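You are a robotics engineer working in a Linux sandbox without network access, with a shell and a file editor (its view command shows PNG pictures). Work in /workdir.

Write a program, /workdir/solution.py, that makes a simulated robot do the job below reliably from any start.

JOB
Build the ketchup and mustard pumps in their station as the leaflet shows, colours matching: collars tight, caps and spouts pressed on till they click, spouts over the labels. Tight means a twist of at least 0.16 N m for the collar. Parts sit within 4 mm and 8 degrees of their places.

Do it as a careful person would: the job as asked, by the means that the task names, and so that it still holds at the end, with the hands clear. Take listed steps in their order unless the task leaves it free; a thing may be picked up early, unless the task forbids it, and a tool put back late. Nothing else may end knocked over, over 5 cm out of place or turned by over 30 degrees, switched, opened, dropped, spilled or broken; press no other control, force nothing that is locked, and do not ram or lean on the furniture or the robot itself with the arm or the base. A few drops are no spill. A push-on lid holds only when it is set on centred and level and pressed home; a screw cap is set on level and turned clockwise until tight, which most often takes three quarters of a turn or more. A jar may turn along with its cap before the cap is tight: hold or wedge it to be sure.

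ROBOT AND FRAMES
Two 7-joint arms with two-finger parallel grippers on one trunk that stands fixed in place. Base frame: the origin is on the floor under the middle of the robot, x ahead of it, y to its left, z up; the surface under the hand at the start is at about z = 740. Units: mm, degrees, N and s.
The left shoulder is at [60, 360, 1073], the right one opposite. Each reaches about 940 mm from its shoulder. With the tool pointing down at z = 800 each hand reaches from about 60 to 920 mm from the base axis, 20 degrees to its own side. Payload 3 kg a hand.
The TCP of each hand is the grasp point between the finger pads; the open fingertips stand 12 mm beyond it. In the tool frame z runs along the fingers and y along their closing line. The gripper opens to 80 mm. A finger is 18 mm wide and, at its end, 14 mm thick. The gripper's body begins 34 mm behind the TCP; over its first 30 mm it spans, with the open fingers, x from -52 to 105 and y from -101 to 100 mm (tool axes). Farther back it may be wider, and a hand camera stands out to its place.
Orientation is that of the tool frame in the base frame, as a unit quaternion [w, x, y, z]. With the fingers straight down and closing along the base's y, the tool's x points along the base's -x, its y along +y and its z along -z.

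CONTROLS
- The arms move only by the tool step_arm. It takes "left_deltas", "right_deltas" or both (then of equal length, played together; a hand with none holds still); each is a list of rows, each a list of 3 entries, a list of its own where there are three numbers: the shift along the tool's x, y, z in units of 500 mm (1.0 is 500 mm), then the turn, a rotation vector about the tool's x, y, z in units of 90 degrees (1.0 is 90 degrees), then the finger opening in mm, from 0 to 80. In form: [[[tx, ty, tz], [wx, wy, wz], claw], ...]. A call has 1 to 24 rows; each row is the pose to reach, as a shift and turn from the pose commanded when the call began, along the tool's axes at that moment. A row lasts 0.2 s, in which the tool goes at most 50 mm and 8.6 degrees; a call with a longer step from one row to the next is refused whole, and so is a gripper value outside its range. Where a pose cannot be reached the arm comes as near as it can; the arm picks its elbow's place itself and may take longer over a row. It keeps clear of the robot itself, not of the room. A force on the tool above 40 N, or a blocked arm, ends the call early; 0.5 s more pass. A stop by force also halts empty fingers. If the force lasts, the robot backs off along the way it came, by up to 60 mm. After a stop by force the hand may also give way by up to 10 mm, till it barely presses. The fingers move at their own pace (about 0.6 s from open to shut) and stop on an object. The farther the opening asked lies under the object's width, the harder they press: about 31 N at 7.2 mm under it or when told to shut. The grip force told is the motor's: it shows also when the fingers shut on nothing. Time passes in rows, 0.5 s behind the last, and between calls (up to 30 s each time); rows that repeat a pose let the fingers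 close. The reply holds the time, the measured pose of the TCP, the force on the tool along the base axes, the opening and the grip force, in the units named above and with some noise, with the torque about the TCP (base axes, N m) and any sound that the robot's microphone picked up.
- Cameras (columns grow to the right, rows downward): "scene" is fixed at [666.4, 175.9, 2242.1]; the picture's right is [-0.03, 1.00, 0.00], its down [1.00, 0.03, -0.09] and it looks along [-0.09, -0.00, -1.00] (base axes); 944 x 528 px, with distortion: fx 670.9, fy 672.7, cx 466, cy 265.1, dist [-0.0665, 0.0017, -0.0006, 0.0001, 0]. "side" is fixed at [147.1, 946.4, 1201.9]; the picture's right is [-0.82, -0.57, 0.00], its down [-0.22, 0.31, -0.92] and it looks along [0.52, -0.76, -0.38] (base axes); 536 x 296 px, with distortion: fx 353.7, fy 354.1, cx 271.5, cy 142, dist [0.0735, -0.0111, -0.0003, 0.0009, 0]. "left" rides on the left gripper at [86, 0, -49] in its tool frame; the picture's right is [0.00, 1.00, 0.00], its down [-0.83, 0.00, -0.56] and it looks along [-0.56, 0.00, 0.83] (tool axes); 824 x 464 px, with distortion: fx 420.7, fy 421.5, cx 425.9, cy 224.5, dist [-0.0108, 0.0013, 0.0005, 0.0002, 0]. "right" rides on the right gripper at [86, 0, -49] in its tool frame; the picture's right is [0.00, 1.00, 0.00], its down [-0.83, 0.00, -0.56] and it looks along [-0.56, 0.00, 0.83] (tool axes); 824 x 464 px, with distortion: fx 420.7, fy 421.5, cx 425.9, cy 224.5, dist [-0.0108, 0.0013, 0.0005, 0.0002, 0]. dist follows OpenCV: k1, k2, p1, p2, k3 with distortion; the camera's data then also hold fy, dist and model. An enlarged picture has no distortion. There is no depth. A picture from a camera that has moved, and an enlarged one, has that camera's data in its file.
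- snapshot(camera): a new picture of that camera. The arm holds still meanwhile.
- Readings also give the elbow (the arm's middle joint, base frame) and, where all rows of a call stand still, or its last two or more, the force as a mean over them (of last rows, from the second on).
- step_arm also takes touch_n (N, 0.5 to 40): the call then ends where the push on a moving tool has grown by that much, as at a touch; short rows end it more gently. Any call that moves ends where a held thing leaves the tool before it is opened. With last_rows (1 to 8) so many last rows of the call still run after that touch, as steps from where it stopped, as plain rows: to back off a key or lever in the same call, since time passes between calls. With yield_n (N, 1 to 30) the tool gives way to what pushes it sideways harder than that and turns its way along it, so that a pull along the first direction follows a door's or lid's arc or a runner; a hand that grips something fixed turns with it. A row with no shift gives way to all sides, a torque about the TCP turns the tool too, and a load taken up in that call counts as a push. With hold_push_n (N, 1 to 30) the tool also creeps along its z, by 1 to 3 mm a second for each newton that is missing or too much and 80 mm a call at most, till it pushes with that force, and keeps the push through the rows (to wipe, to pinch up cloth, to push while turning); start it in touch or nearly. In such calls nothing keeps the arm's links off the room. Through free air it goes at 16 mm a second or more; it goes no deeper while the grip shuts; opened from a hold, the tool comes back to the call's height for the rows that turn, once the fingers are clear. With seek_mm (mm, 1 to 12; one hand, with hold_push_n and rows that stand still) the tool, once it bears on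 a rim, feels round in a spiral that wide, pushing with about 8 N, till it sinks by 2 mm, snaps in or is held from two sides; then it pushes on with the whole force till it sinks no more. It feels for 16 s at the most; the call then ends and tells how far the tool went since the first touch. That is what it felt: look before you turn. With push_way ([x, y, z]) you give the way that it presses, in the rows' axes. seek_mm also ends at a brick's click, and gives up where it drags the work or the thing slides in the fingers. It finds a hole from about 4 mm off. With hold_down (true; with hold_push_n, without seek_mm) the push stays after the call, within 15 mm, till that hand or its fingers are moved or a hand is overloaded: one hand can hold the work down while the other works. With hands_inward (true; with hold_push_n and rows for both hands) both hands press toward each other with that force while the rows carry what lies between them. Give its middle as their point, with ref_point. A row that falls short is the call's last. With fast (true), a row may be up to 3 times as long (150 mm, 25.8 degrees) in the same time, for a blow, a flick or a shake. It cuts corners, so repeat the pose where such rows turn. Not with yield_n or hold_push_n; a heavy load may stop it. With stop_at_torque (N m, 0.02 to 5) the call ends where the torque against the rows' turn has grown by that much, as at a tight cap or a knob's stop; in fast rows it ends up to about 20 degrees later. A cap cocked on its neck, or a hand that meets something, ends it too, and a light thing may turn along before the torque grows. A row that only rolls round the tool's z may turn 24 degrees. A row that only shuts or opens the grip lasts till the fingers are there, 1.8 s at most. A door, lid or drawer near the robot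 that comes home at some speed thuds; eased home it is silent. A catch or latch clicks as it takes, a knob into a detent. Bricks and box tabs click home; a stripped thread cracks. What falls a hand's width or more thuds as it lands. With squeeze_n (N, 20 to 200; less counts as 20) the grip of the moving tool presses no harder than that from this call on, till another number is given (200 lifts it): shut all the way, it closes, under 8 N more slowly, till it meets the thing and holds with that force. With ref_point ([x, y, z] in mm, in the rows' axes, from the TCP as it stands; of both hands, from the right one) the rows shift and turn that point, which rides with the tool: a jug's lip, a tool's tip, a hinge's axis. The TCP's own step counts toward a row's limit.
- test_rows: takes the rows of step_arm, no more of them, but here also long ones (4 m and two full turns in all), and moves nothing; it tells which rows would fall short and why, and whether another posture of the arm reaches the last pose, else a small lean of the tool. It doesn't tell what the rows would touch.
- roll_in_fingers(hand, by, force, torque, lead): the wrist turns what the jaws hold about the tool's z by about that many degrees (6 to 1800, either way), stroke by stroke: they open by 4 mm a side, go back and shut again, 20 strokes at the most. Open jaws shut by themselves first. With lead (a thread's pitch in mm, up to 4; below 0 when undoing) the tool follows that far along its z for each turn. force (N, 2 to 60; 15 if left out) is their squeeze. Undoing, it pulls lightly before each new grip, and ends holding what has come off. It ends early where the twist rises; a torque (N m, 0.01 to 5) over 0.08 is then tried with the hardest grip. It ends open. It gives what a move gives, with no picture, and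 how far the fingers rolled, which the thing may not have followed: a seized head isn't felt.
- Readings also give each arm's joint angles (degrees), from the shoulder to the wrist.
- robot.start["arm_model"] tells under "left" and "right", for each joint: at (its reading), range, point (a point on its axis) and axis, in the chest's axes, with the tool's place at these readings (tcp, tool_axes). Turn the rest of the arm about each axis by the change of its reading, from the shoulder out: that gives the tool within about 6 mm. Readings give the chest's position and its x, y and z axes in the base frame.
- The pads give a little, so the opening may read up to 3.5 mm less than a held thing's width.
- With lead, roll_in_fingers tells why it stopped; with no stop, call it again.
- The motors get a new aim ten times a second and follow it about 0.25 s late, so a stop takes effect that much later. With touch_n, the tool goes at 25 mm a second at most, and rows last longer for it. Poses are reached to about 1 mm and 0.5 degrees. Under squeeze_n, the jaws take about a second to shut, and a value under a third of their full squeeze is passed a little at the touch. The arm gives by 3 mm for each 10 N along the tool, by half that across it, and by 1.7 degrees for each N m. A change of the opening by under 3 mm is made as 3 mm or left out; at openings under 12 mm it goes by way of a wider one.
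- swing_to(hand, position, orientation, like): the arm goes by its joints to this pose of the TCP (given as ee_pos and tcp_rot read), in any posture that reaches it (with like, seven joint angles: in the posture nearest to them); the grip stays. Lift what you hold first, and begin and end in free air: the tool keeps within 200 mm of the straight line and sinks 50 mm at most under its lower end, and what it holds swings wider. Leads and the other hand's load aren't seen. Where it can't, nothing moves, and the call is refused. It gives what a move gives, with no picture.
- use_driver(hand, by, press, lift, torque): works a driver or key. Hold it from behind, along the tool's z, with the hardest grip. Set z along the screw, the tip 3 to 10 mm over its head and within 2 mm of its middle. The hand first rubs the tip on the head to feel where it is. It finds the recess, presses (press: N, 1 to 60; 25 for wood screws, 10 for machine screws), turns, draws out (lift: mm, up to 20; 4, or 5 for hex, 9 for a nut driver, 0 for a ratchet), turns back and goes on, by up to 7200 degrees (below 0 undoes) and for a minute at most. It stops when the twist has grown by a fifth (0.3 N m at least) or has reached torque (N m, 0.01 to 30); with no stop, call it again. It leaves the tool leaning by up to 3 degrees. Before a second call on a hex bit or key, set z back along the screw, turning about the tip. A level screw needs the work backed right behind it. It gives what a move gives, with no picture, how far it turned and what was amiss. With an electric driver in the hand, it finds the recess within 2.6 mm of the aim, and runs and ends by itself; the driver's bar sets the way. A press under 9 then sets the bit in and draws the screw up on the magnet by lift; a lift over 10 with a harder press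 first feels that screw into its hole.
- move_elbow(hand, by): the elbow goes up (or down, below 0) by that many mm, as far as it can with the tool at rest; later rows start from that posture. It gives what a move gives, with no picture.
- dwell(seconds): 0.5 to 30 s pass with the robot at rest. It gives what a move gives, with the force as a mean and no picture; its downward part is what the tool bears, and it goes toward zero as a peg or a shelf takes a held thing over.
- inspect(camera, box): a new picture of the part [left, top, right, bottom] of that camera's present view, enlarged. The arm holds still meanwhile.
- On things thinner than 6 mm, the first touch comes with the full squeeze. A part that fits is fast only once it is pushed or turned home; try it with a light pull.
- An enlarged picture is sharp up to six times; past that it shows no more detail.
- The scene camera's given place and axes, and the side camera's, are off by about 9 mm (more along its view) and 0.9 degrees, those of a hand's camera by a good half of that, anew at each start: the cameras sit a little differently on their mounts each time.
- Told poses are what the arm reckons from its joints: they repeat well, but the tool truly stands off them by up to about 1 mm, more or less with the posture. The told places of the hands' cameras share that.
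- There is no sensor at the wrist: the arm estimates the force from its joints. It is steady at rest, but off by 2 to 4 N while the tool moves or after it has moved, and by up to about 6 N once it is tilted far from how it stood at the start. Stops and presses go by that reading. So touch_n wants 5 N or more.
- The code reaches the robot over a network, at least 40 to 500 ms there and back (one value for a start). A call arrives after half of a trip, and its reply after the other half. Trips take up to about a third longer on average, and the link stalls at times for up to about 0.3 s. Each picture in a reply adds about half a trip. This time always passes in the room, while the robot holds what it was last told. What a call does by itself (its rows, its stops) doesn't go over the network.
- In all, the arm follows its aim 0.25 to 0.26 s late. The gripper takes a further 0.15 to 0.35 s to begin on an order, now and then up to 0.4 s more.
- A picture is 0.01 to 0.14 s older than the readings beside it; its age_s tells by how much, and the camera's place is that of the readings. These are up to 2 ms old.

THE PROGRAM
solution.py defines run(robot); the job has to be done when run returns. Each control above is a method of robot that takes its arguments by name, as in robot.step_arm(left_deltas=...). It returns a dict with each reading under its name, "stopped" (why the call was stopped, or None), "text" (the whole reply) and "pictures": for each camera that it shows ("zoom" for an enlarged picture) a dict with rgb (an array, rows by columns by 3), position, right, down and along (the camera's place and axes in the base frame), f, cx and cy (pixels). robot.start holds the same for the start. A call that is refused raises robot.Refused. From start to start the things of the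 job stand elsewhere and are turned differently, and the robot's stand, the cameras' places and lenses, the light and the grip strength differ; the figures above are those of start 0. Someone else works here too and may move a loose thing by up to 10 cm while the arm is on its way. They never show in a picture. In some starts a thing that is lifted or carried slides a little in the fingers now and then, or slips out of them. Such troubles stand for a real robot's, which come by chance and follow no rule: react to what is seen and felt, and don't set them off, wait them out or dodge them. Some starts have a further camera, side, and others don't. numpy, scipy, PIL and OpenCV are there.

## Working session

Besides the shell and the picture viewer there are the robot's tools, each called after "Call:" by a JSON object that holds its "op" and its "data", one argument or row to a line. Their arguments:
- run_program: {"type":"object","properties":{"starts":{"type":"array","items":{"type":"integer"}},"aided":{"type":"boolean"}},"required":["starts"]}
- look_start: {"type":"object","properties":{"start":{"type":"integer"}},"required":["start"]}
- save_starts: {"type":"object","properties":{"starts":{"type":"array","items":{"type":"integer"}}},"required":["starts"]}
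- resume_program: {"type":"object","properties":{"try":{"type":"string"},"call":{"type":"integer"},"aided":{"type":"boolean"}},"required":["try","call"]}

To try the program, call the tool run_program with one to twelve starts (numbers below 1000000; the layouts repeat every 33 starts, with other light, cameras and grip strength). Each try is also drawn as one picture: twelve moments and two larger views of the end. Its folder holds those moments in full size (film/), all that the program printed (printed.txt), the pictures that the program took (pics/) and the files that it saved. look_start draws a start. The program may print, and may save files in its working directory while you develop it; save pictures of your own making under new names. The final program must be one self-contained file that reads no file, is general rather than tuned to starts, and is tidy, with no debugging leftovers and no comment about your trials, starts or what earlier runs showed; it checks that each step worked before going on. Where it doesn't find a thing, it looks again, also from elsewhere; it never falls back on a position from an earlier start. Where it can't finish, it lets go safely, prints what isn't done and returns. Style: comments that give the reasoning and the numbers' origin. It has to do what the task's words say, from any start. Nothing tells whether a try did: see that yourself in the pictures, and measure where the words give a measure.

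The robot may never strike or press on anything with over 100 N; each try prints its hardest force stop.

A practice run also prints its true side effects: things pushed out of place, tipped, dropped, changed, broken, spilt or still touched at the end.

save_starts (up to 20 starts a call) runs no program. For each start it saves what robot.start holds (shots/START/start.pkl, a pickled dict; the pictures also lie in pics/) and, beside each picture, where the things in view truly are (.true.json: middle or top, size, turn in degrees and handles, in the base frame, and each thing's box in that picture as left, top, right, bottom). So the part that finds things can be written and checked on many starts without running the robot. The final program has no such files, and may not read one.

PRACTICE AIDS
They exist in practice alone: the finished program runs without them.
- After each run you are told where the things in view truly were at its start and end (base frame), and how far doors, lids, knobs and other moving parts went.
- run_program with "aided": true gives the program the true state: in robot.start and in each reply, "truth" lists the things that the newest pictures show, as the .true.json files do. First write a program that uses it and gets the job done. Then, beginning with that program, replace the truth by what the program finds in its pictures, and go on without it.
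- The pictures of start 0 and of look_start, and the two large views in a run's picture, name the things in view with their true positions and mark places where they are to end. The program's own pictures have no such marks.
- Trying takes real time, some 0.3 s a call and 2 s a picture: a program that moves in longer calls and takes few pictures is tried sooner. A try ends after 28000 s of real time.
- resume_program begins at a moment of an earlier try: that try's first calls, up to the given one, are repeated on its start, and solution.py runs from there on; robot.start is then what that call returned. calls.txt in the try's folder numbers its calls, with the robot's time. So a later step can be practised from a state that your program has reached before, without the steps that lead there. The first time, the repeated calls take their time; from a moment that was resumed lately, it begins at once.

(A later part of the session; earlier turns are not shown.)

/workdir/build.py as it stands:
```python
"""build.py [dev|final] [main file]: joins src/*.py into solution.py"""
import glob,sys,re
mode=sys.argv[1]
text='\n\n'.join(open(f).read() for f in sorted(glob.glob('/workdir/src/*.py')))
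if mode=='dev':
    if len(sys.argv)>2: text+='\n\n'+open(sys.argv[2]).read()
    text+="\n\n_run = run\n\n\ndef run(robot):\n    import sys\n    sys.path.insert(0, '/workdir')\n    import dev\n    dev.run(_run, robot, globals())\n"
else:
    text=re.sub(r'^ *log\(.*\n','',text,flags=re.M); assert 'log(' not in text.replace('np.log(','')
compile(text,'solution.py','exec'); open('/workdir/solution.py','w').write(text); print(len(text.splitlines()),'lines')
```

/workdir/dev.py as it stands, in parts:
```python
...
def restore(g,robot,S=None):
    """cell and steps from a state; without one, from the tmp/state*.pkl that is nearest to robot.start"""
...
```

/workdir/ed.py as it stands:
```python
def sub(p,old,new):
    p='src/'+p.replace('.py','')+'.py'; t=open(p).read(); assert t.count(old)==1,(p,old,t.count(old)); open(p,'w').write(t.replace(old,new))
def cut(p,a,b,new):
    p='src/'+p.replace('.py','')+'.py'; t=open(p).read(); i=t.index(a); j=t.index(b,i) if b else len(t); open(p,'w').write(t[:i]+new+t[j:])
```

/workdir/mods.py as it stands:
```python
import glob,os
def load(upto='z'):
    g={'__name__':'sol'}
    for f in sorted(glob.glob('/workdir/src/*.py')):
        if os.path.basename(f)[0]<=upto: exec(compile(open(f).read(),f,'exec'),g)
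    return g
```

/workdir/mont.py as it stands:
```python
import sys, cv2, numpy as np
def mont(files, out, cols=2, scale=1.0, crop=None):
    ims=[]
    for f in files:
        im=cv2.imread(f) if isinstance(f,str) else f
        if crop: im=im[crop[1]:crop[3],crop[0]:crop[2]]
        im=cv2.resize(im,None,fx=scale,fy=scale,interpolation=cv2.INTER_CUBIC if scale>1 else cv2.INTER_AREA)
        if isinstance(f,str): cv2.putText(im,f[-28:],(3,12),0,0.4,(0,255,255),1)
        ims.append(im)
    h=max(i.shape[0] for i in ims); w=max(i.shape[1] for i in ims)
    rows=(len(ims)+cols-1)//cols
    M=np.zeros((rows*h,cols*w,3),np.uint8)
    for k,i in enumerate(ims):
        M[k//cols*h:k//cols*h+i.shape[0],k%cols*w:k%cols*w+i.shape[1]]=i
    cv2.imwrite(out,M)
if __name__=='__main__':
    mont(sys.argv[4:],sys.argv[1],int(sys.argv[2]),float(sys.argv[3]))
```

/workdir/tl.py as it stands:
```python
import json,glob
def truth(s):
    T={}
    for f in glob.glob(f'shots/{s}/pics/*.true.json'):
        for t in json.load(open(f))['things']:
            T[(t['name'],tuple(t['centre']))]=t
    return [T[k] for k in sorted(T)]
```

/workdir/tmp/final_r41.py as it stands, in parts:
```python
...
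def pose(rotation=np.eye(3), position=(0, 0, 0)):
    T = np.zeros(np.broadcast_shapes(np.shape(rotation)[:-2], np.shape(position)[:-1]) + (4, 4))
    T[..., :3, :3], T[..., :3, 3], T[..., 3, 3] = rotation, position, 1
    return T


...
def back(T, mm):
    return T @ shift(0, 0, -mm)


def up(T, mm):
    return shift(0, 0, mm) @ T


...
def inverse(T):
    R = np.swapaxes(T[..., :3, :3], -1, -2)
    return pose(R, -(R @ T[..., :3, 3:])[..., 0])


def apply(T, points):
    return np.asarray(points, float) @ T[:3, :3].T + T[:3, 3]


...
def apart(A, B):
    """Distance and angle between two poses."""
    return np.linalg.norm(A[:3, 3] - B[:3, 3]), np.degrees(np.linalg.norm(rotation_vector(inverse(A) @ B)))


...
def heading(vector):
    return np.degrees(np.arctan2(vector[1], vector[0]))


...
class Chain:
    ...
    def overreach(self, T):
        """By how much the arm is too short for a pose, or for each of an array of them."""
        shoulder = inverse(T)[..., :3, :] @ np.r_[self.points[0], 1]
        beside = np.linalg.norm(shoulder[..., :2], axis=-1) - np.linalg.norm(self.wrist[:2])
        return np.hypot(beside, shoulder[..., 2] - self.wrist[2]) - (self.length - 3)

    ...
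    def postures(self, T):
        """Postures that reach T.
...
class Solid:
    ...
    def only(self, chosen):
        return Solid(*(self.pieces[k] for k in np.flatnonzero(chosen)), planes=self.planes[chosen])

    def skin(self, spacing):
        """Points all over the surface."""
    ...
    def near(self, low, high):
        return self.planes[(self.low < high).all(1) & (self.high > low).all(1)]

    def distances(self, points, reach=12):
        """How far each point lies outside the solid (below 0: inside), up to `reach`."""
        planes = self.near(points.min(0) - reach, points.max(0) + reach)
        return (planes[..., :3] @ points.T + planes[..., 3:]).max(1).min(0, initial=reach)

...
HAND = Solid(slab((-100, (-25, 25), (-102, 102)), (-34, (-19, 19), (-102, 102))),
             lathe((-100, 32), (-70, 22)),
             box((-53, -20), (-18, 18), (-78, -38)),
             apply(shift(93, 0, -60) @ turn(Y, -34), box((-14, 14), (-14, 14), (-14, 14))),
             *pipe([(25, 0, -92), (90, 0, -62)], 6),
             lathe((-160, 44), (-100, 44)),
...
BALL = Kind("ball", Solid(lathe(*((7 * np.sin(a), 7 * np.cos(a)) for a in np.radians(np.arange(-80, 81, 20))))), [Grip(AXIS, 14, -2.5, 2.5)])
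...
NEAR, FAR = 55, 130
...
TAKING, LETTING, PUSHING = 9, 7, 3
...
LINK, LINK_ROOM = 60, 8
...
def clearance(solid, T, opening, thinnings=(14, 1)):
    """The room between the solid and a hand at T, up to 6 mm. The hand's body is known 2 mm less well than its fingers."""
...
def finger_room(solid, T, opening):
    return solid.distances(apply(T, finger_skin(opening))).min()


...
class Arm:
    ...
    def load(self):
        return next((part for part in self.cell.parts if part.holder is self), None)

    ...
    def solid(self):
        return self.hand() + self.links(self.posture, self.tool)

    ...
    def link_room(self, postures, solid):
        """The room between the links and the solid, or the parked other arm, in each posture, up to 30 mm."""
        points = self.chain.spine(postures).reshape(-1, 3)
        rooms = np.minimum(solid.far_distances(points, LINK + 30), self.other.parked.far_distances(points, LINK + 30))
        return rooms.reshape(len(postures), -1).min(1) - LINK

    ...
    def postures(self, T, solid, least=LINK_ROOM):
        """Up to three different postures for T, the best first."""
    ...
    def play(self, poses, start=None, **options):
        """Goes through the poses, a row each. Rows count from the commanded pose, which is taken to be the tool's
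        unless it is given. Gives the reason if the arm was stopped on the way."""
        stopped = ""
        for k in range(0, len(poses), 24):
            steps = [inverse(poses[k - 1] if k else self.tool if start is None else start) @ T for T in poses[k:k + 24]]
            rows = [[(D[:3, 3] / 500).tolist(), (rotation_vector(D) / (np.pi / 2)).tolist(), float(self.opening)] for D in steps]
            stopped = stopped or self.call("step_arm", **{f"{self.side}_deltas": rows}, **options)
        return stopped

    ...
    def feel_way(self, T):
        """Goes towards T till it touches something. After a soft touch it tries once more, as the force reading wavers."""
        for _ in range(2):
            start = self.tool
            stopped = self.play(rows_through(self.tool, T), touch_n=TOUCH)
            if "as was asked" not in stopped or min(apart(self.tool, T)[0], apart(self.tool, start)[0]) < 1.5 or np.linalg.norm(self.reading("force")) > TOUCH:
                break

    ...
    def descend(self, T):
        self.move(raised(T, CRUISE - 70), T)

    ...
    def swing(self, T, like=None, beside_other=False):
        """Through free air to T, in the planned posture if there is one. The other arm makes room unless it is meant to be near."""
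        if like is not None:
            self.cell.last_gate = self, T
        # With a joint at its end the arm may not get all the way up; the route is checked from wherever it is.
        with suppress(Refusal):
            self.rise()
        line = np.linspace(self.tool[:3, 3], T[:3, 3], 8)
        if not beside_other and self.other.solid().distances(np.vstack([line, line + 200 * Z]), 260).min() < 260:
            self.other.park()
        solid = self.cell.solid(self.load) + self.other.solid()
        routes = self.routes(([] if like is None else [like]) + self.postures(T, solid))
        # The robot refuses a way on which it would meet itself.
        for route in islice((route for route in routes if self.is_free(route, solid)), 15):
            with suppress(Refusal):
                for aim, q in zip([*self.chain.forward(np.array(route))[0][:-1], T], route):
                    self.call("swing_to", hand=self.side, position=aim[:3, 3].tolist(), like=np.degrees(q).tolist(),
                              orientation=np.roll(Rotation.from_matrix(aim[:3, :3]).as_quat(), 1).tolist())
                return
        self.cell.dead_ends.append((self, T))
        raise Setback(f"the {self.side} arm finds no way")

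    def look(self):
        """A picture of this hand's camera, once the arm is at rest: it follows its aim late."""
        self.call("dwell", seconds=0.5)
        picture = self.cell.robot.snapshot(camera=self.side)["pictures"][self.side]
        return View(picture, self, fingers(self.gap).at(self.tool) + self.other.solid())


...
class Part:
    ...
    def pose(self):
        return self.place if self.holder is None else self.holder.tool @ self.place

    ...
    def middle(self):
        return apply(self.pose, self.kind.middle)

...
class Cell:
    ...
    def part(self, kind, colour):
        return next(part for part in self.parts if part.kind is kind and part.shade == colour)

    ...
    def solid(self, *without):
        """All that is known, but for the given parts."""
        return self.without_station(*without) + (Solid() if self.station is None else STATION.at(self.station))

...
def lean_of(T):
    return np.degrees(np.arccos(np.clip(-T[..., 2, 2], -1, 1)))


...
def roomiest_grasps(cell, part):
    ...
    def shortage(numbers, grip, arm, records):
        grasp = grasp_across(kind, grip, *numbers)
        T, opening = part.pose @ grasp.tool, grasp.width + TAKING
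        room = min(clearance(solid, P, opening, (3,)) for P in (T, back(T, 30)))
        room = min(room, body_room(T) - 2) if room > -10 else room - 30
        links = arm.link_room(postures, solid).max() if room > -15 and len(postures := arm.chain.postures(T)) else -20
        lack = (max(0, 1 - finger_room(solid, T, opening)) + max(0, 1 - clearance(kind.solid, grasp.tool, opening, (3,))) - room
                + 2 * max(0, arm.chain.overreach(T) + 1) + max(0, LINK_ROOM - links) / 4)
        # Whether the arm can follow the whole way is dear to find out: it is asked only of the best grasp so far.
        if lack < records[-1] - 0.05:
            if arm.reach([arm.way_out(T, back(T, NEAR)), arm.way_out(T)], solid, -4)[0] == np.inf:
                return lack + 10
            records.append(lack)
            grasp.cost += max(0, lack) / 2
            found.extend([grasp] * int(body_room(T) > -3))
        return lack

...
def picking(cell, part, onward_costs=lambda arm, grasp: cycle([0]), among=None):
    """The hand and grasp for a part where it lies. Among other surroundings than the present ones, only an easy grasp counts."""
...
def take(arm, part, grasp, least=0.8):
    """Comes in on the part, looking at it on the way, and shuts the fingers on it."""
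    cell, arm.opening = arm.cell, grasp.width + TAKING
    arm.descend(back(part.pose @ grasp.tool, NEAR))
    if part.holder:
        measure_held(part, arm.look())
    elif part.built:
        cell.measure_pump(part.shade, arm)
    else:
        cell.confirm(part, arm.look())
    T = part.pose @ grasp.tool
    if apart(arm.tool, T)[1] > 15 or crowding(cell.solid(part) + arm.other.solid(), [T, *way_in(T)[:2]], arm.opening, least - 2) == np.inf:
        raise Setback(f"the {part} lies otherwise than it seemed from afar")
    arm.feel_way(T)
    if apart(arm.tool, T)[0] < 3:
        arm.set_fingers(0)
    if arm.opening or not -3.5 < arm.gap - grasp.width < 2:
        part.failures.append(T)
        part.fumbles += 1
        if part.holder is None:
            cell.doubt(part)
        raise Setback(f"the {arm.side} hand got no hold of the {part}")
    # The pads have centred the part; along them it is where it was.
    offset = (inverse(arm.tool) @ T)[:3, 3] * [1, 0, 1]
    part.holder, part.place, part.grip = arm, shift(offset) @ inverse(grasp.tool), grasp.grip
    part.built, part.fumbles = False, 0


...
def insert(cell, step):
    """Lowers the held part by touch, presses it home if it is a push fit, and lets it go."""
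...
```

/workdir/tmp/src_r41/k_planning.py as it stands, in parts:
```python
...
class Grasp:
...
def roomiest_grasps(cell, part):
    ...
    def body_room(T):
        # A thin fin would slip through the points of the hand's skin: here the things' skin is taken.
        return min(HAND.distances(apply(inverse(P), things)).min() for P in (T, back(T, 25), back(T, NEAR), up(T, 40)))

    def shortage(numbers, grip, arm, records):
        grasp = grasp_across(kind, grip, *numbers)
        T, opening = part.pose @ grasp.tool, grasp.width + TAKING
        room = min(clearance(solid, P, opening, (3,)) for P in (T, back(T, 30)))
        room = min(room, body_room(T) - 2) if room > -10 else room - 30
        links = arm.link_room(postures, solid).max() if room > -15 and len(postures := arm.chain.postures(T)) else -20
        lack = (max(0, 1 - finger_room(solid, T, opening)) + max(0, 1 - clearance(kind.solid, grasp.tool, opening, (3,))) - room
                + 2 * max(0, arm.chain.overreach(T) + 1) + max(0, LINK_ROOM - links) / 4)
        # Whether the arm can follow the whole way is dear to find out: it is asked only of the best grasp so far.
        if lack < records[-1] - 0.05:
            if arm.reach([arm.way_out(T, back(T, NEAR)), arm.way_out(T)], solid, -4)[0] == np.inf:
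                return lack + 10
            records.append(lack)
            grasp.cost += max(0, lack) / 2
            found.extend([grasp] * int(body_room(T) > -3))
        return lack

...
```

View /workdir/runs/041_start222/film.png

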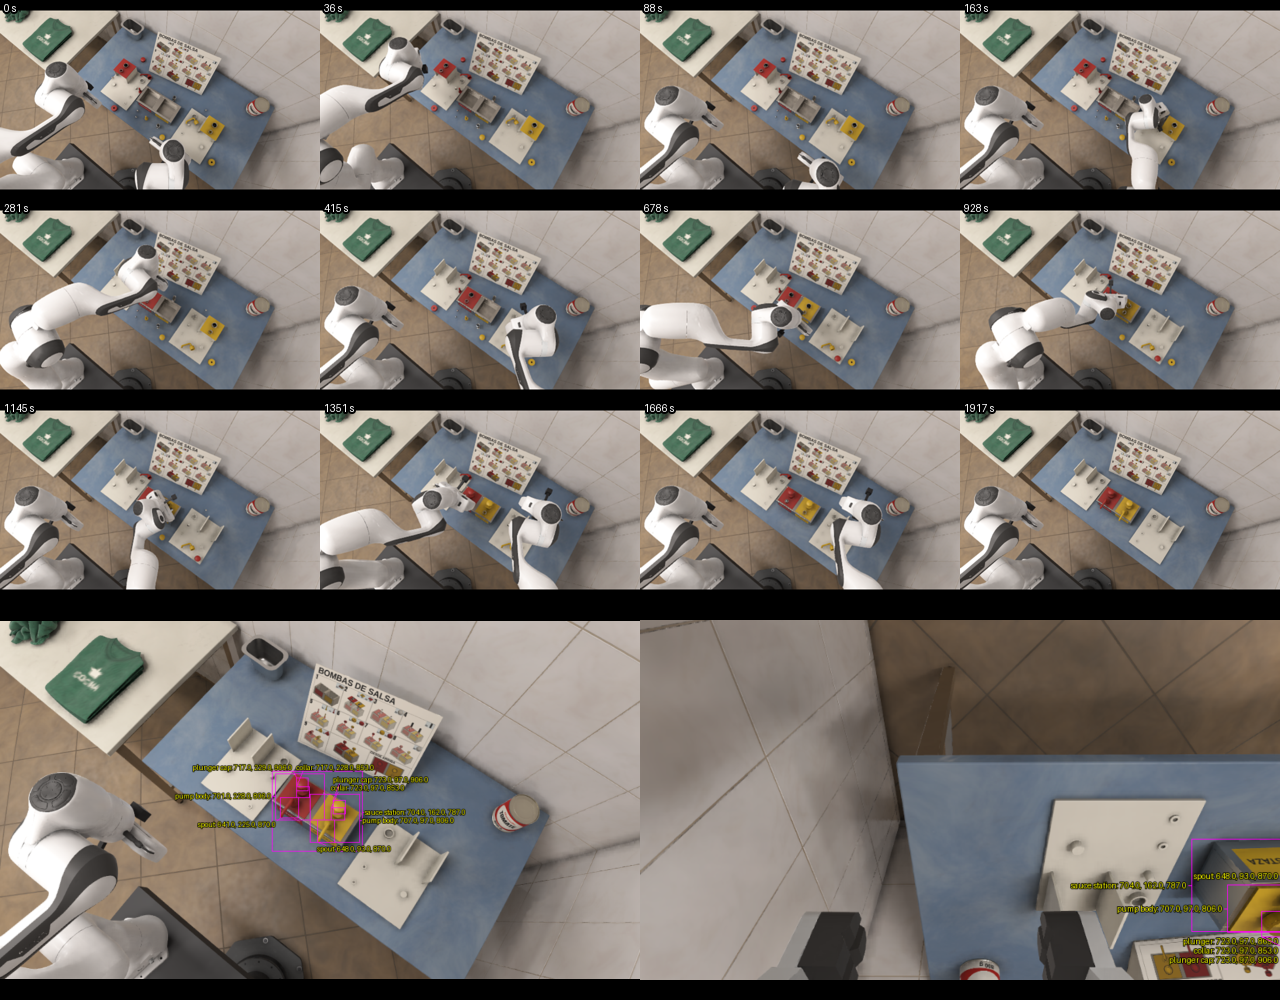

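```bash
cd /workdir; cat runs/041_start222/printed.txt; awk '{printf "%s:%s:%s ", $1,int($2),$4; for(i=5;i<=NF;i++) printf "%s_", $i} END{print ""}' runs/041_start222/calls.txt | sed 's/swing_to/sw/g; s/step_arm/st/g; s/snapshot/PIC/g; s/dwell/dw/g' | cut -c1-9000; ls runs/041_start222/pics | wc -l; ls runs/041_start222/pics | head -5; cat runs/041_start222/pics/$(ls runs/041_start222/pics | grep json | sed -n 40p)
```

```text
yellow pump's body: the red cap isn't where it was
red pump's barrel ball: the right hand got no hold of the steel ball
red pump's barrel ball: the right arm met something
red pump's barrel ball: the right arm met something
yellow pump's outlet ball: the right arm met something
yellow pump's outlet ball: the right arm met something
yellow pump's outlet ball: the right hand got no hold of the steel ball
yellow pump's outlet ball: the right hand got no hold of the steel ball
yellow pump's outlet ball: the right arm met something
yellow pump's outlet ball: the right arm met something
yellow pump's outlet ball: the right arm met something
Both pumps are built.
1:2:sw 2:6:sw 3:7:dw 4:7:PIC 5:11:sw 6:12:dw 7:12:PIC 8:14:sw 9:15:dw 10:16:PIC 11:19:sw 12:20:dw 13:21:PIC 14:24:sw 15:25:dw 16:25:PIC 17:27:sw 18:28:dw 19:28:PIC 20:30:sw 21:32:dw 22:32:PIC 23:35:sw 24:36:dw 25:36:PIC 26:40:sw 27:41:dw 28:41:PIC 29:44:sw 30:45:dw 31:45:PIC 32:48:sw 33:50:dw 34:50:PIC 35:52:sw 36:53:dw 37:53:PIC 38:56:sw 39:57:dw 40:58:PIC 41:63:sw 42:67:sw 43:68:dw 44:68:PIC 45:71:sw 46:74:sw 47:75:dw 48:76:PIC 49:77:sw 50:79:dw 51:79:PIC 52:82:sw 53:83:dw 54:84:PIC 55:87:sw 56:88:dw 57:88:PIC 58:91:sw 59:92:dw 60:92:PIC 61:94:sw 62:96:dw 63:96:PIC 64:99:sw 65:100:dw 66:100:PIC 67:103:sw 68:104:dw 69:105:PIC 70:107:sw 71:108:dw 72:109:PIC 73:111:sw 74:112:dw 75:112:PIC 76:114:sw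 77:115:dw 78:116:PIC 79:118:sw 80:120:dw 81:120:PIC 82:154:sw 83:156:st 84:157:dw 85:158:PIC 86:161:st 87:163:st 88:168:st 89:172:sw 90:174:st 91:177:st 92:178:st 93:180:st 94:182:st 95:184:st 96:188:sw 97:189:dw 98:190:PIC 99:192:sw 100:194:dw 101:194:PIC 102:197:sw 103:199:dw 104:199:PIC 105:202:sw 106:203:dw 107:203:PIC 108:206:sw 109:207:dw 110:207:PIC 111:209:sw 112:211:dw 113:211:PIC 114:217:sw 115:219:st 116:220:dw 117:220:PIC 118:223:st 119:225:st 120:227:st 121:232:sw 122:234:sw 123:235:st 124:236:dw 125:236:PIC 126:238:st 127:243:st 128:244:st 129:246:st 130:247:st 131:248:dw 132:249:PIC 133:280:st 134:286:sw 135:288:st 136:290:dw 137:290:PIC 138:292:st 139:298:sw 140:300:dw 141:300:PIC 142:303:sw 143:305:dw 144:305:PIC 145:308:sw 146:310:dw 147:310:PIC 148:317:sw 149:318:dw 150:319:PIC 151:350:sw 152:352:st 153:353:dw 154:354:PIC 155:357:st 156:359:st 157:368:st 158:371:sw 159:374:st 160:377:st 161:378:st 162:380:st 163:382:st 164:385:st 165:389:sw 166:393:sw 167:394:dw 168:394:PIC 169:397:sw 170:398:dw 171:398:PIC 172:402:sw 173:403:dw 174:403:PIC 175:406:sw 176:407:dw 177:407:PIC 178:410:sw 179:411:dw 180:411:PIC 181:414:sw 182:415:dw 183:416:PIC 184:430:sw 185:432:st 186:433:dw 187:434:PIC 188:437:st 189:438:st 190:440:st 191:442:sw 192:445:st 193:446:dw 194:446:PIC 195:448:st 196:453:st 197:454:st 198:455:st 199:456:st 200:457:dw 201:458:PIC 202:484:st 203:487:sw 204:489:st 205:490:dw 206:491:PIC 207:494:st 208:495:st 209:497:st 210:499:st 211:502:sw 212:503:dw 213:504:PIC 214:506:sw 215:508:dw 216:508:PIC 217:511:sw 218:513:dw 219:513:PIC 220:515:sw 221:518:sw 222:519:dw 223:519:PIC 224:546:sw 225:549:st 226:551:st 227:553:st 228:577:sw 229:580:st 230:581:st 231:583:st 232:586:sw 233:588:st 234:590:dw 235:590:PIC 236:593:st 237:594:st 238:597:st 239:599:sw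 240:601:st 241:602:dw 242:602:PIC 243:604:st 244:605:st 245:607:st 246:608:st 247:610:st 248:612:sw 249:614:st 250:615:dw 251:616:PIC 252:619:st 253:620:st 254:623:st 255:627:sw 256:630:sw 257:631:st 258:633:dw 259:633:PIC 260:635:st 261:636:st 262:637:st 263:639:st 264:640:st 265:646:sw 266:648:st 267:650:dw 268:650:PIC 269:653:st 270:655:st 271:657:st 272:662:sw 273:664:st 274:665:dw 275:665:PIC 276:667:st 277:669:st 278:671:st 279:672:st 280:674:st 281:677:sw 282:679:st 283:680:dw 284:681:PIC 285:684:st 286:685:st 287:688:st 288:692:sw 289:693:st 290:694:dw 291:695:PIC 292:696:st 293:699:st 294:700:st 295:701:st 296:703:st 297:706:sw 298:708:st 299:709:dw 300:710:PIC 301:713:st 302:714:st 303:716:st 304:719:sw 305:720:st 306:721:dw 307:722:PIC 308:723:dw 309:723:PIC 310:725:st 311:728:st 312:729:st 313:731:st 314:732:st 315:734:st 316:736:sw 317:738:st 318:739:dw 319:739:PIC 320:742:st 321:744:st 322:746:st 323:748:sw 324:750:st 325:751:dw 326:751:PIC 327:753:dw 328:753:PIC 329:755:st 330:757:st 331:759:st 332:760:st 333:761:st 334:765:st 335:768:sw 336:770:st 337:771:dw 338:771:PIC 339:774:st 340:776:st 341:779:st 342:781:sw 343:783:st 344:784:dw 345:785:PIC 346:786:dw 347:786:PIC 348:788:st 349:791:st 350:793:st 351:794:st 352:805:st 353:808:sw 354:810:st 355:811:dw 356:811:PIC 357:815:st 358:817:st 359:820:st 360:821:st 361:825:st 362:827:st 363:830:st 364:832:st 365:835:st 366:837:st 367:840:st 368:841:st 369:845:st 370:847:st 371:850:st 372:852:st 373:855:st 374:857:st 375:860:st 376:862:st 377:866:st 378:868:st 379:871:st 380:873:st 381:876:st 382:878:st 383:881:st 384:884:st 385:887:st 386:889:st 387:892:st 388:894:st 389:897:st 390:899:st 391:902:st 392:904:st 393:907:st 394:909:st 395:912:st 396:915:st 397:918:st 398:920:st 399:923:st 400:925:st 401:928:st 402:929:st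 403:935:st 404:937:st 405:940:st 406:942:st 407:949:st 408:950:st 409:954:st 410:955:st 411:959:st 412:960:st 413:962:st 414:964:st 415:966:st 416:967:st 417:968:st 418:970:st 419:972:st 420:973:st 421:975:st 422:976:st 423:980:sw 424:982:st 425:983:dw 426:984:PIC 427:987:st 428:989:st 429:991:st 430:993:st 431:996:sw 432:999:sw 433:1001:st 434:1002:dw 435:1002:PIC 436:1004:dw 437:1004:PIC 438:1005:st 439:1009:st 440:1010:st 441:1011:st 442:1022:st 443:1031:sw 444:1032:st 445:1033:dw 446:1034:PIC 447:1037:st 448:1039:st 449:1042:st 450:1044:st 451:1047:st 452:1049:st 453:1054:st 454:1055:st 455:1059:st 456:1061:st 457:1066:st 458:1067:st 459:1070:st 460:1072:st 461:1077:st 462:1079:st 463:1082:st 464:1084:st 465:1087:st 466:1089:st 467:1092:st 468:1094:st 469:1097:st 470:1099:st 471:1103:st 472:1104:st 473:1108:st 474:1110:st 475:1113:st 476:1115:st 477:1120:st 478:1122:st 479:1125:st 480:1127:st 481:1131:st 482:1133:st 483:1137:st 484:1140:st 485:1143:st 486:1145:st 487:1149:st 488:1150:st 489:1154:st 490:1157:st 491:1160:st 492:1162:st 493:1168:st 494:1171:st 495:1174:st 496:1176:st 497:1182:st 498:1184:st 499:1187:st 500:1189:st 501:1193:st 502:1195:st 503:1197:st 504:1199:st 505:1201:st 506:1202:st 507:1203:st 508:1205:st 509:1207:st 510:1209:st 511:1210:st 512:1211:st 513:1213:st 514:1218:sw 515:1222:sw 516:1224:st 517:1225:dw 518:1226:PIC 519:1229:st 520:1231:st 521:1234:st 522:1236:sw 523:1238:st 524:1239:dw 525:1239:PIC 526:1241:dw 527:1241:PIC 528:1243:st 529:1245:st 530:1247:st 531:1249:st 532:1251:st 533:1253:st 534:1254:st 535:1255:st 536:1258:sw 537:1260:st 538:1261:dw 539:1261:PIC 540:1264:st 541:1266:st 542:1269:st 543:1271:sw 544:1272:st 545:1273:dw 546:1274:PIC 547:1275:dw 548:1275:PIC 549:1277:st 550:1279:st 551:1280:st 552:1283:st 553:1285:st 554:1286:st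 555:1288:st 556:1290:st 557:1293:sw 558:1295:st 559:1296:dw 560:1296:PIC 561:1299:st 562:1301:st 563:1303:st 564:1311:sw 565:1312:st 566:1313:dw 567:1314:PIC 568:1315:st 569:1316:st 570:1318:st 571:1319:st 572:1321:st 573:1323:sw 574:1324:dw 575:1324:PIC 576:1350:sw 577:1353:st 578:1354:st 579:1356:st 580:1379:sw 581:1381:st 582:1383:st 583:1385:st 584:1407:sw 585:1409:st 586:1411:dw 587:1411:PIC 588:1412:st 589:1414:st 590:1416:st 591:1420:sw 592:1426:sw 593:1427:dw 594:1428:PIC 595:1430:sw 596:1432:dw 597:1432:PIC 598:1436:sw 599:1437:dw 600:1437:PIC 601:1439:sw 602:1441:sw 603:1442:dw 604:1443:PIC 605:1478:sw 606:1480:st 607:1482:dw 608:1482:PIC 609:1485:st 610:1486:st 611:1488:st 612:1490:st 613:1493:sw 614:1494:dw 615:1495:PIC 616:1497:sw 617:1499:dw 618:1499:PIC 619:1502:sw 620:1504:dw 621:1504:PIC 622:1506:sw 623:1508:sw 624:1509:dw 625:1510:PIC 626:1542:sw 627:1545:st 628:1546:st 629:1548:st 630:1579:sw 631:1582:st 632:1583:st 633:1585:st 634:1616:sw 635:1619:st 636:1620:st 637:1622:st 638:1653:sw 639:1656:st 640:1657:dw 641:1657:PIC 642:1661:st 643:1662:st 644:1665:st 645:1668:sw 646:1669:st 647:1671:dw 648:1671:PIC 649:1672:st 650:1673:st 651:1675:st 652:1676:st 653:1679:st 654:1681:sw 655:1682:dw 656:1683:PIC 657:1690:sw 658:1694:sw 659:1695:st 660:1697:dw 661:1697:PIC 662:1700:st 663:1702:st 664:1706:st 665:1712:sw 666:1714:sw 667:1717:sw 668:1718:st 669:1719:dw 670:1720:PIC 671:1721:dw 672:1721:PIC 673:1725:st 674:1726:st 675:1728:st 676:1730:st 677:1732:sw 678:1739:sw 679:1740:st 680:1742:dw 681:1742:PIC 682:1743:st 683:1745:st 684:1746:st 685:1752:st 686:1754:st 687:1755:st 688:1757:dw 689:1757:PIC 690:1764:st 691:1768:sw 692:1773:sw 693:1774:st 694:1776:dw 695:1776:PIC 696:1779:st 697:1780:st 698:1781:st 699:1784:st 700:1787:st 701:1788:st 702:1789:st 703:1790:dw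 704:1790:PIC 705:1802:sw 706:1805:sw 707:1807:st 708:1808:dw 709:1808:PIC 710:1811:st 711:1813:st 712:1818:st 713:1822:sw 714:1824:st 715:1831:sw 716:1834:sw 717:1837:sw 718:1839:st 719:1840:dw 720:1840:PIC 721:1842:dw 722:1842:PIC 723:1845:st 724:1847:st 725:1848:st 726:1850:st 727:1854:sw 728:1862:sw 729:1864:sw 730:1869:sw 731:1871:st 732:1872:dw 733:1872:PIC 734:1874:st 735:1875:st 736:1876:st 737:1881:st 738:1882:st 739:1883:st 740:1884:dw 741:1885:PIC 742:1891:st 743:1893:sw 744:1895:st 745:1896:dw 746:1896:PIC 747:1899:st 748:1901:st 749:1902:st 750:1904:st 751:1907:st 752:1908:st 753:1909:st 754:1910:dw 755:1911:PIC 756:1912:st 757:1916:sw 
236
000_left.json
000_left.png
000_right.json
000_right.png
000_scene.json
{"position": [633.9, 226.5, 957.6], "right": [-0.0416, 0.9991, -0.0009], "down": [0.8238, 0.0349, 0.5658], "along": [0.5653, 0.0229, -0.8245], "f": 420.7, "cx": 425.9, "cy": 224.5, "fy": 421.5, "dist": [-0.0108, 0.0013, 0.0005, 0.0002, 0], "model": "radial", "age_s": 0.098}
```

```bash
cd /workdir; ls runs/041_start222/pics | grep png | tr '\n' ' ' | cut -c1-2500; python - <<'E'
import json,glob,numpy as np
for f in sorted(glob.glob('/workdir/runs/041_start222/pics/*right.json')):
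    d=json.load(open(f)); p=np.array(d['position'])
    r,dn,al=map(np.array,(d['right'],d['down'],d['along']))
    x=-0.83*dn-0.56*al; z=-0.56*dn+0.83*al; tcp=p-86*x+49*z
    if tcp[0]>820 and tcp[2]<900 and abs(tcp[1]+110)<60: print(f[-14:],tcp.round(1),'x',x.round(2),'z',z.round(2))
E
sed -n '/^# The hand/,/^def fingers/p' src/c_solids.py | head -30; grep -n "^HAND" -B3 -A8 src/c_solids.py
```

```text
000_left.png 000_right.png 000_scene.png 000_side.png 005_left.png 009_left.png 012_left.png 016_left.png 020_left.png 023_left.png 027_left.png 031_left.png 035_left.png 038_left.png 042_left.png 045_left.png 049_left.png 054_right.png 060_right.png 063_right.png 067_right.png 071_right.png 074_right.png 078_right.png 082_right.png 085_right.png 089_right.png 092_right.png 096_right.png 099_right.png 104_right.png 120_right.png 124_right.png 127_right.png 131_right.png 134_right.png 137_right.png 142_left.png 151_left.png 159_left.png 165_left.png 170_left.png 173_left.png 176_left.png 180_left.png 185_left.png 201_right.png 204_right.png 207_right.png 210_right.png 213_right.png 217_right.png 221_right.png 229_right.png 236_right.png 242_right.png 249_right.png 252_right.png 256_right.png 260_right.png 274_left.png 281_left.png 291_left.png 299_left.png 309_left.png 316_left.png 326_left.png 333_left.png 342_left.png 350_left.png 352_left.png 362_left.png 370_left.png 372_left.png 382_left.png 389_left.png 391_left.png 401_left.png 475_right.png 484_right.png 486_right.png 496_right.png 571_left.png 578_left.png 580_left.png 592_left.png 600_left.png 602_left.png 614_left.png 621_left.png 629_left.png 642_right.png 650_right.png 653_right.png 656_right.png 660_right.png 664_right.png 671_right.png 674_right.png 678_right.png 682_right.png 699_right.png 707_right.png 715_right.png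 720_left.png 732_right.png 734_left.png 743_right.png 752_right.png 758_left.png 767_left.png 772_right.png 784_left.png 786_right.png 805_left.png 813_left.png 818_left.png 827_left.png 
242_right.json [ 860.1 -123.3  807.6] x [-0.71 -0.59 -0.4 ] z [ 0.31  0.26 -0.92]
642_right.json [ 858.5 -114.6  812.8] x [0.92 0.15 0.36] z [ 0.36  0.06 -0.93]
664_right.json [ 859.9 -123.   807.5] x [-0.71 -0.59 -0.4 ] z [ 0.31  0.25 -0.92]
699_right.json [ 857.9 -113.7  806.2] x [0.91 0.15 0.39] z [ 0.38  0.06 -0.92]
# The hand behind the fingers, as the other hand's camera shows it: palm, plug box, camera, its stalk,
# flange, and the knob and cable beside the flange. The palm widens towards the flange.
HAND = Solid(slab((-100, (-25, 25), (-102, 102)), (-34, (-19, 19), (-102, 102))),
             lathe((-100, 32), (-70, 22)),
             box((-53, -20), (-18, 18), (-78, -38)),
             apply(shift(93, 0, -60) @ turn(Y, -34), box((-14, 14), (-14, 14), (-14, 14))),
             *pipe([(25, 0, -92), (90, 0, -62)], 6),
             lathe((-160, 44), (-100, 44)),
             box((-22, 22), (-92, 92), (-138, -100)))
118-
119-# The hand behind the fingers, as the other hand's camera shows it: palm, plug box, camera, its stalk,
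120-# flange, and the knob and cable beside the flange. The palm widens towards the flange.
121:HAND = Solid(slab((-100, (-25, 25), (-102, 102)), (-34, (-19, 19), (-102, 102))),
122-             lathe((-100, 32), (-70, 22)),
123-             box((-53, -20), (-18, 18), (-78, -38)),
124-             apply(shift(93, 0, -60) @ turn(Y, -34), box((-14, 14), (-14, 14), (-14, 14))),
125-             *pipe([(25, 0, -92), (90, 0, -62)], 6),
126-             lathe((-160, 44), (-100, 44)),
127-             box((-22, 22), (-92, 92), (-138, -100)))
```

View /workdir/runs/041_start222/film/09_1351s.png

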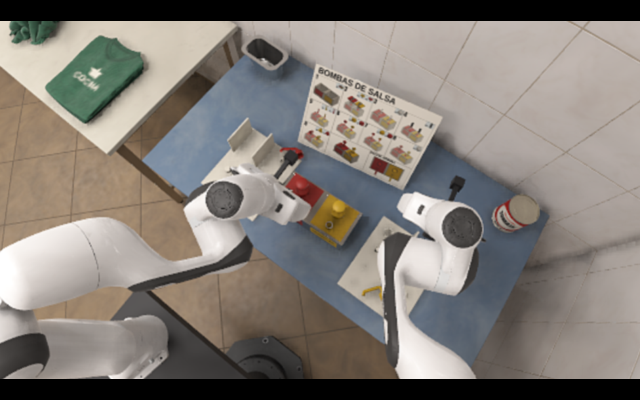

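```bash
cd /workdir; python - <<'E'
from ed import *
sub('l_handling','''    cell, arm.opening = arm.cell, grasp.width + TAKING
    arm.descend(back(part.pose @ grasp.tool, NEAR))
''','''    cell, arm.opening, near = arm.cell, grasp.width + TAKING, back(part.pose @ grasp.tool, NEAR)
    if least > 0:
        arm.descend(near)
    else:
        # In a tight corner the hand may brush something even on its way down.
        arm.descend(up(near, 60))
        arm.feel_way(near)
''')
sub('k_planning','''                + 2 * max(0, arm.chain.overreach(T) + 1) + max(0, LINK_ROOM - links) / 4)
''','''                + 2 * max(0, arm.chain.overreach(T) + 1) + max(0, LINK_ROOM - links) / 4
                + 2 * sum(np.less(apart(T, failed), (30, 20)).all() for failed in part.failures))
''')
E
cat > tmp/s65.py <<'E'
import sys; sys.path.insert(0,'.')
from sv import *
rec,S=load('040_start189')
k=int(sys.argv[1])
cell,steps=dev.restore(G,None,dict(S[k],start=rec[0][2])); a=cell.arms[1]
b=[p for p in cell.parts if p.kind is BALL and not p.built and p.pose is not None and p.middle[0]>850][0]
b.failures=[]; b.letdowns=[np.zeros(3)]*int(sys.argv[2])
sol=cell.solid(b); near=sol.only((sol.high[:,2]>800)&(sol.low[:,0]<900)&(sol.low[:,1]<0)&(sol.high[:,1]>-260)&(sol.low[:,0]>600)).skin(2); near=near[np.linalg.norm(near-b.middle,axis=1)<220]
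for n in range(4):
    t=time.time(); p=picking(cell,b); b.letdowns.append(np.zeros(3))
    if not p: print(n,None,time.time()-t); continue
    T=b.pose@p.grasp.tool; b.failures.append(T)
    print(k,n,'cost',round(p.cost,1),'lean',round(lean_of(T),1),'az',round(heading(T[:,1])),'z',T[2,3].round(1),'room',[float(HAND.distances(apply(inverse(P),near)).min().round(1)) for P in (T,back(T,25),back(T,55))],round(time.time()-t),"at55",(lambda Q:Q[HAND.distances(Q).argmin()])(apply(inverse(back(T,55)),near)),flush=True)
E
python build.py dev; (timeout 200 python tmp/s65.py 694 0 & timeout 200 python tmp/s65.py 694 1 > tmp/o64.txt; wait; cat tmp/o64.txt); python build.py final
```

```text
2495 lines
694 0 cost 13.2 lean 22.1 az 96 z 755.7 room [-2.5, -0.2, -1.0] 19 at55 [110.3 -13.  -62.5]
1 None 23.087279796600342
2 None 20.94877338409424
694 3 cost 11.4 lean 22.0 az -83 z 755.6 room [-2.4, -0.2, -0.2] 20 at55 [-52.8  17.6 -52. ]
694 0 cost 12.7 lean 22.0 az -82 z 756.5 room [-2.0, -0.6, -0.9] 24 at55 [-51.7  17.1 -48.4]
694 1 cost 13.8 lean 21.8 az 97 z 756.6 room [-1.7, -0.7, -1.6] 20 at55 [108.4 -12.4 -62.2]
694 2 cost 15.0 lean 21.8 az -82 z 756.2 room [-1.9, -0.5, -0.8] 20 at55 [-51.5  17.2 -50.4]
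694 3 cost 19.8 lean 21.1 az -82 z 754.6 room [-2.5, -0.8, -1.0] 20 at55 [-51.5  17.  -48.9]
2462 lines
```

```bash
cd /workdir; cp src/k_planning.py tmp/k_before.py; python - <<'E'
from ed import *
cut('k_planning','        room = min(room, body_room(T) - 2) if room','        # Whether the arm can follow','''        body = body_room(T) if room > -10 else room - 28
        room = min(room, body - 2)
        links = arm.link_room(postures, solid).max() if room > -15 and len(postures := arm.chain.postures(T)) else -20
        lack = (max(0, 1 - finger_room(solid, T, opening)) + max(0, 1 - clearance(kind.solid, grasp.tool, opening, (3,))) - room
                + 2 * max(0, arm.chain.overreach(T) + 1) + max(0, LINK_ROOM - links) / 4
                + 3 * (body < -3) + 2 * sum(np.less(apart(T, failed), (30, 20)).all() for failed in part.failures))
''')
sub('k_planning','int(body_room(T) > -3)','int(body > -3)')
E
sed -n '/^def roomiest/,/^def picking/p' src/k_planning.py
python build.py dev; (timeout 200 python tmp/s65.py 694 0 & timeout 200 python tmp/s65.py 694 1 > tmp/o64.txt; wait; cat tmp/o64.txt); python build.py final
```

```text
def roomiest_grasps(cell, part):
    """Grasps between those of the even choice that leave the hand the most room. What they lack in room adds to their cost."""
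    def body_room(T):
        # A thin fin would slip through the points of the hand's skin: here the things' skin is taken.
        return min(HAND.distances(apply(inverse(P), things)).min() for P in (T, back(T, 25), back(T, NEAR), up(T, 40)))

    def shortage(numbers, grip, arm, records):
        grasp = grasp_across(kind, grip, *numbers)
        T, opening = part.pose @ grasp.tool, grasp.width + TAKING
        room = min(clearance(solid, P, opening, (3,)) for P in (T, back(T, 30)))
        body = body_room(T) if room > -10 else room - 28
        room = min(room, body - 2)
        links = arm.link_room(postures, solid).max() if room > -15 and len(postures := arm.chain.postures(T)) else -20
        lack = (max(0, 1 - finger_room(solid, T, opening)) + max(0, 1 - clearance(kind.solid, grasp.tool, opening, (3,))) - room
                + 2 * max(0, arm.chain.overreach(T) + 1) + max(0, LINK_ROOM - links) / 4
                + 3 * (body < -3) + 2 * sum(np.less(apart(T, failed), (30, 20)).all() for failed in part.failures))
        # Whether the arm can follow the whole way is dear to find out: it is asked only of the best grasp so far.
        if lack < records[-1] - 0.05:
            if arm.reach([arm.way_out(T, back(T, NEAR)), arm.way_out(T)], solid, -4)[0] == np.inf:
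                return lack + 10
            records.append(lack)
            grasp.cost += max(0, lack) / 2
            found.extend([grasp] * int(body > -3))
        return lack

    kind, solid, found = part.kind, cell.solid(part), []
    things = solid.only((solid.high - solid.low).max(1) < 600).skin(8)
    things = things[np.argsort(np.linalg.norm(things - part.middle - 90 * Z, axis=1))[:2000]]
    arms = [arm for arm in cell.arms if arm.chain.overreach(part.pose @ grasps(kind)[1]).min() < 10]
    for arm, grip in product(arms, kind.grips):
        bounds = [(-180, 180), (-180, 180), (grip.low + 2.5, grip.high - 2.499), (-6, 6), (0, 8)]
        differential_evolution(shortage, bounds, args=(grip, arm, [14]), popsize=12, maxiter=50, tol=0, polish=False, seed=len(part.letdowns))
    return found, np.reshape([grasp.tool for grasp in found], (-1, 4, 4))


def picking(cell, part, onward_costs=lambda arm, grasp: cycle([0]), among=None):
2496 lines
694 0 cost 11.6 lean 22.0 az 96 z 756.5 room [-2.4, -0.1, -0.5] 20 at55 [109.7 -13.5 -63.4]
694 1 cost 13.2 lean 23.4 az 131 z 756.3 room [-4.2, -0.5, 2.2] 24 at55 [ 22.   12.4 -42.4]
694 2 cost 19.2 lean 22.1 az 96 z 755.4 room [-2.5, -0.4, -1.3] 20 at55 [110.3 -12.5 -62.9]
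694 3 cost 12.6 lean 21.6 az -82 z 756.5 room [-1.6, -1.0, -1.2] 21 at55 [-51.7  16.8 -50. ]
694 0 cost 11.5 lean 21.8 az -82 z 756.6 room [-1.7, -0.2, -0.5] 25 at55 [-52.2  17.5 -48.3]
694 1 cost 14.1 lean 22.0 az 97 z 756.5 room [-2.1, -0.5, -1.7] 22 at55 [109.9 -12.1 -63.5]
694 2 cost 14.8 lean 21.6 az -82 z 756.3 room [-1.7, -0.4, -0.6] 22 at55 [-52.1  17.4 -48.3]
694 3 cost 16.9 lean 21.7 az -83 z 756.6 room [-1.5, -0.0, -0.3] 26 at55 [-52.2  17.7 -48.1]
2463 lines
```

```bash
cd /workdir; cp solution.py tmp/final_r42.py; cp -r src tmp/src_r42; diff tmp/final_r41.py solution.py
```

```text
1665c1665,1666
<         room = min(room, body_room(T) - 2) if room > -10 else room - 30
---
>         body = body_room(T) if room > -10 else room - 28
>         room = min(room, body - 2)
1668c1669,1670
<                 + 2 * max(0, arm.chain.overreach(T) + 1) + max(0, LINK_ROOM - links) / 4)
---
>                 + 2 * max(0, arm.chain.overreach(T) + 1) + max(0, LINK_ROOM - links) / 4
>                 + 3 * (body < -3) + 2 * sum(np.less(apart(T, failed), (30, 20)).all() for failed in part.failures))
1675c1677
<             found.extend([grasp] * int(body_room(T) > -3))
---
>             found.extend([grasp] * int(body > -3))
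1926,1927c1928,1934
<     cell, arm.opening = arm.cell, grasp.width + TAKING
<     arm.descend(back(part.pose @ grasp.tool, NEAR))
---
>     cell, arm.opening, near = arm.cell, grasp.width + TAKING, back(part.pose @ grasp.tool, NEAR)
>     if least > 0:
>         arm.descend(near)
>     else:
>         # In a tight corner the hand may brush something even on its way down.
>         arm.descend(up(near, 60))
>         arm.feel_way(near)
```

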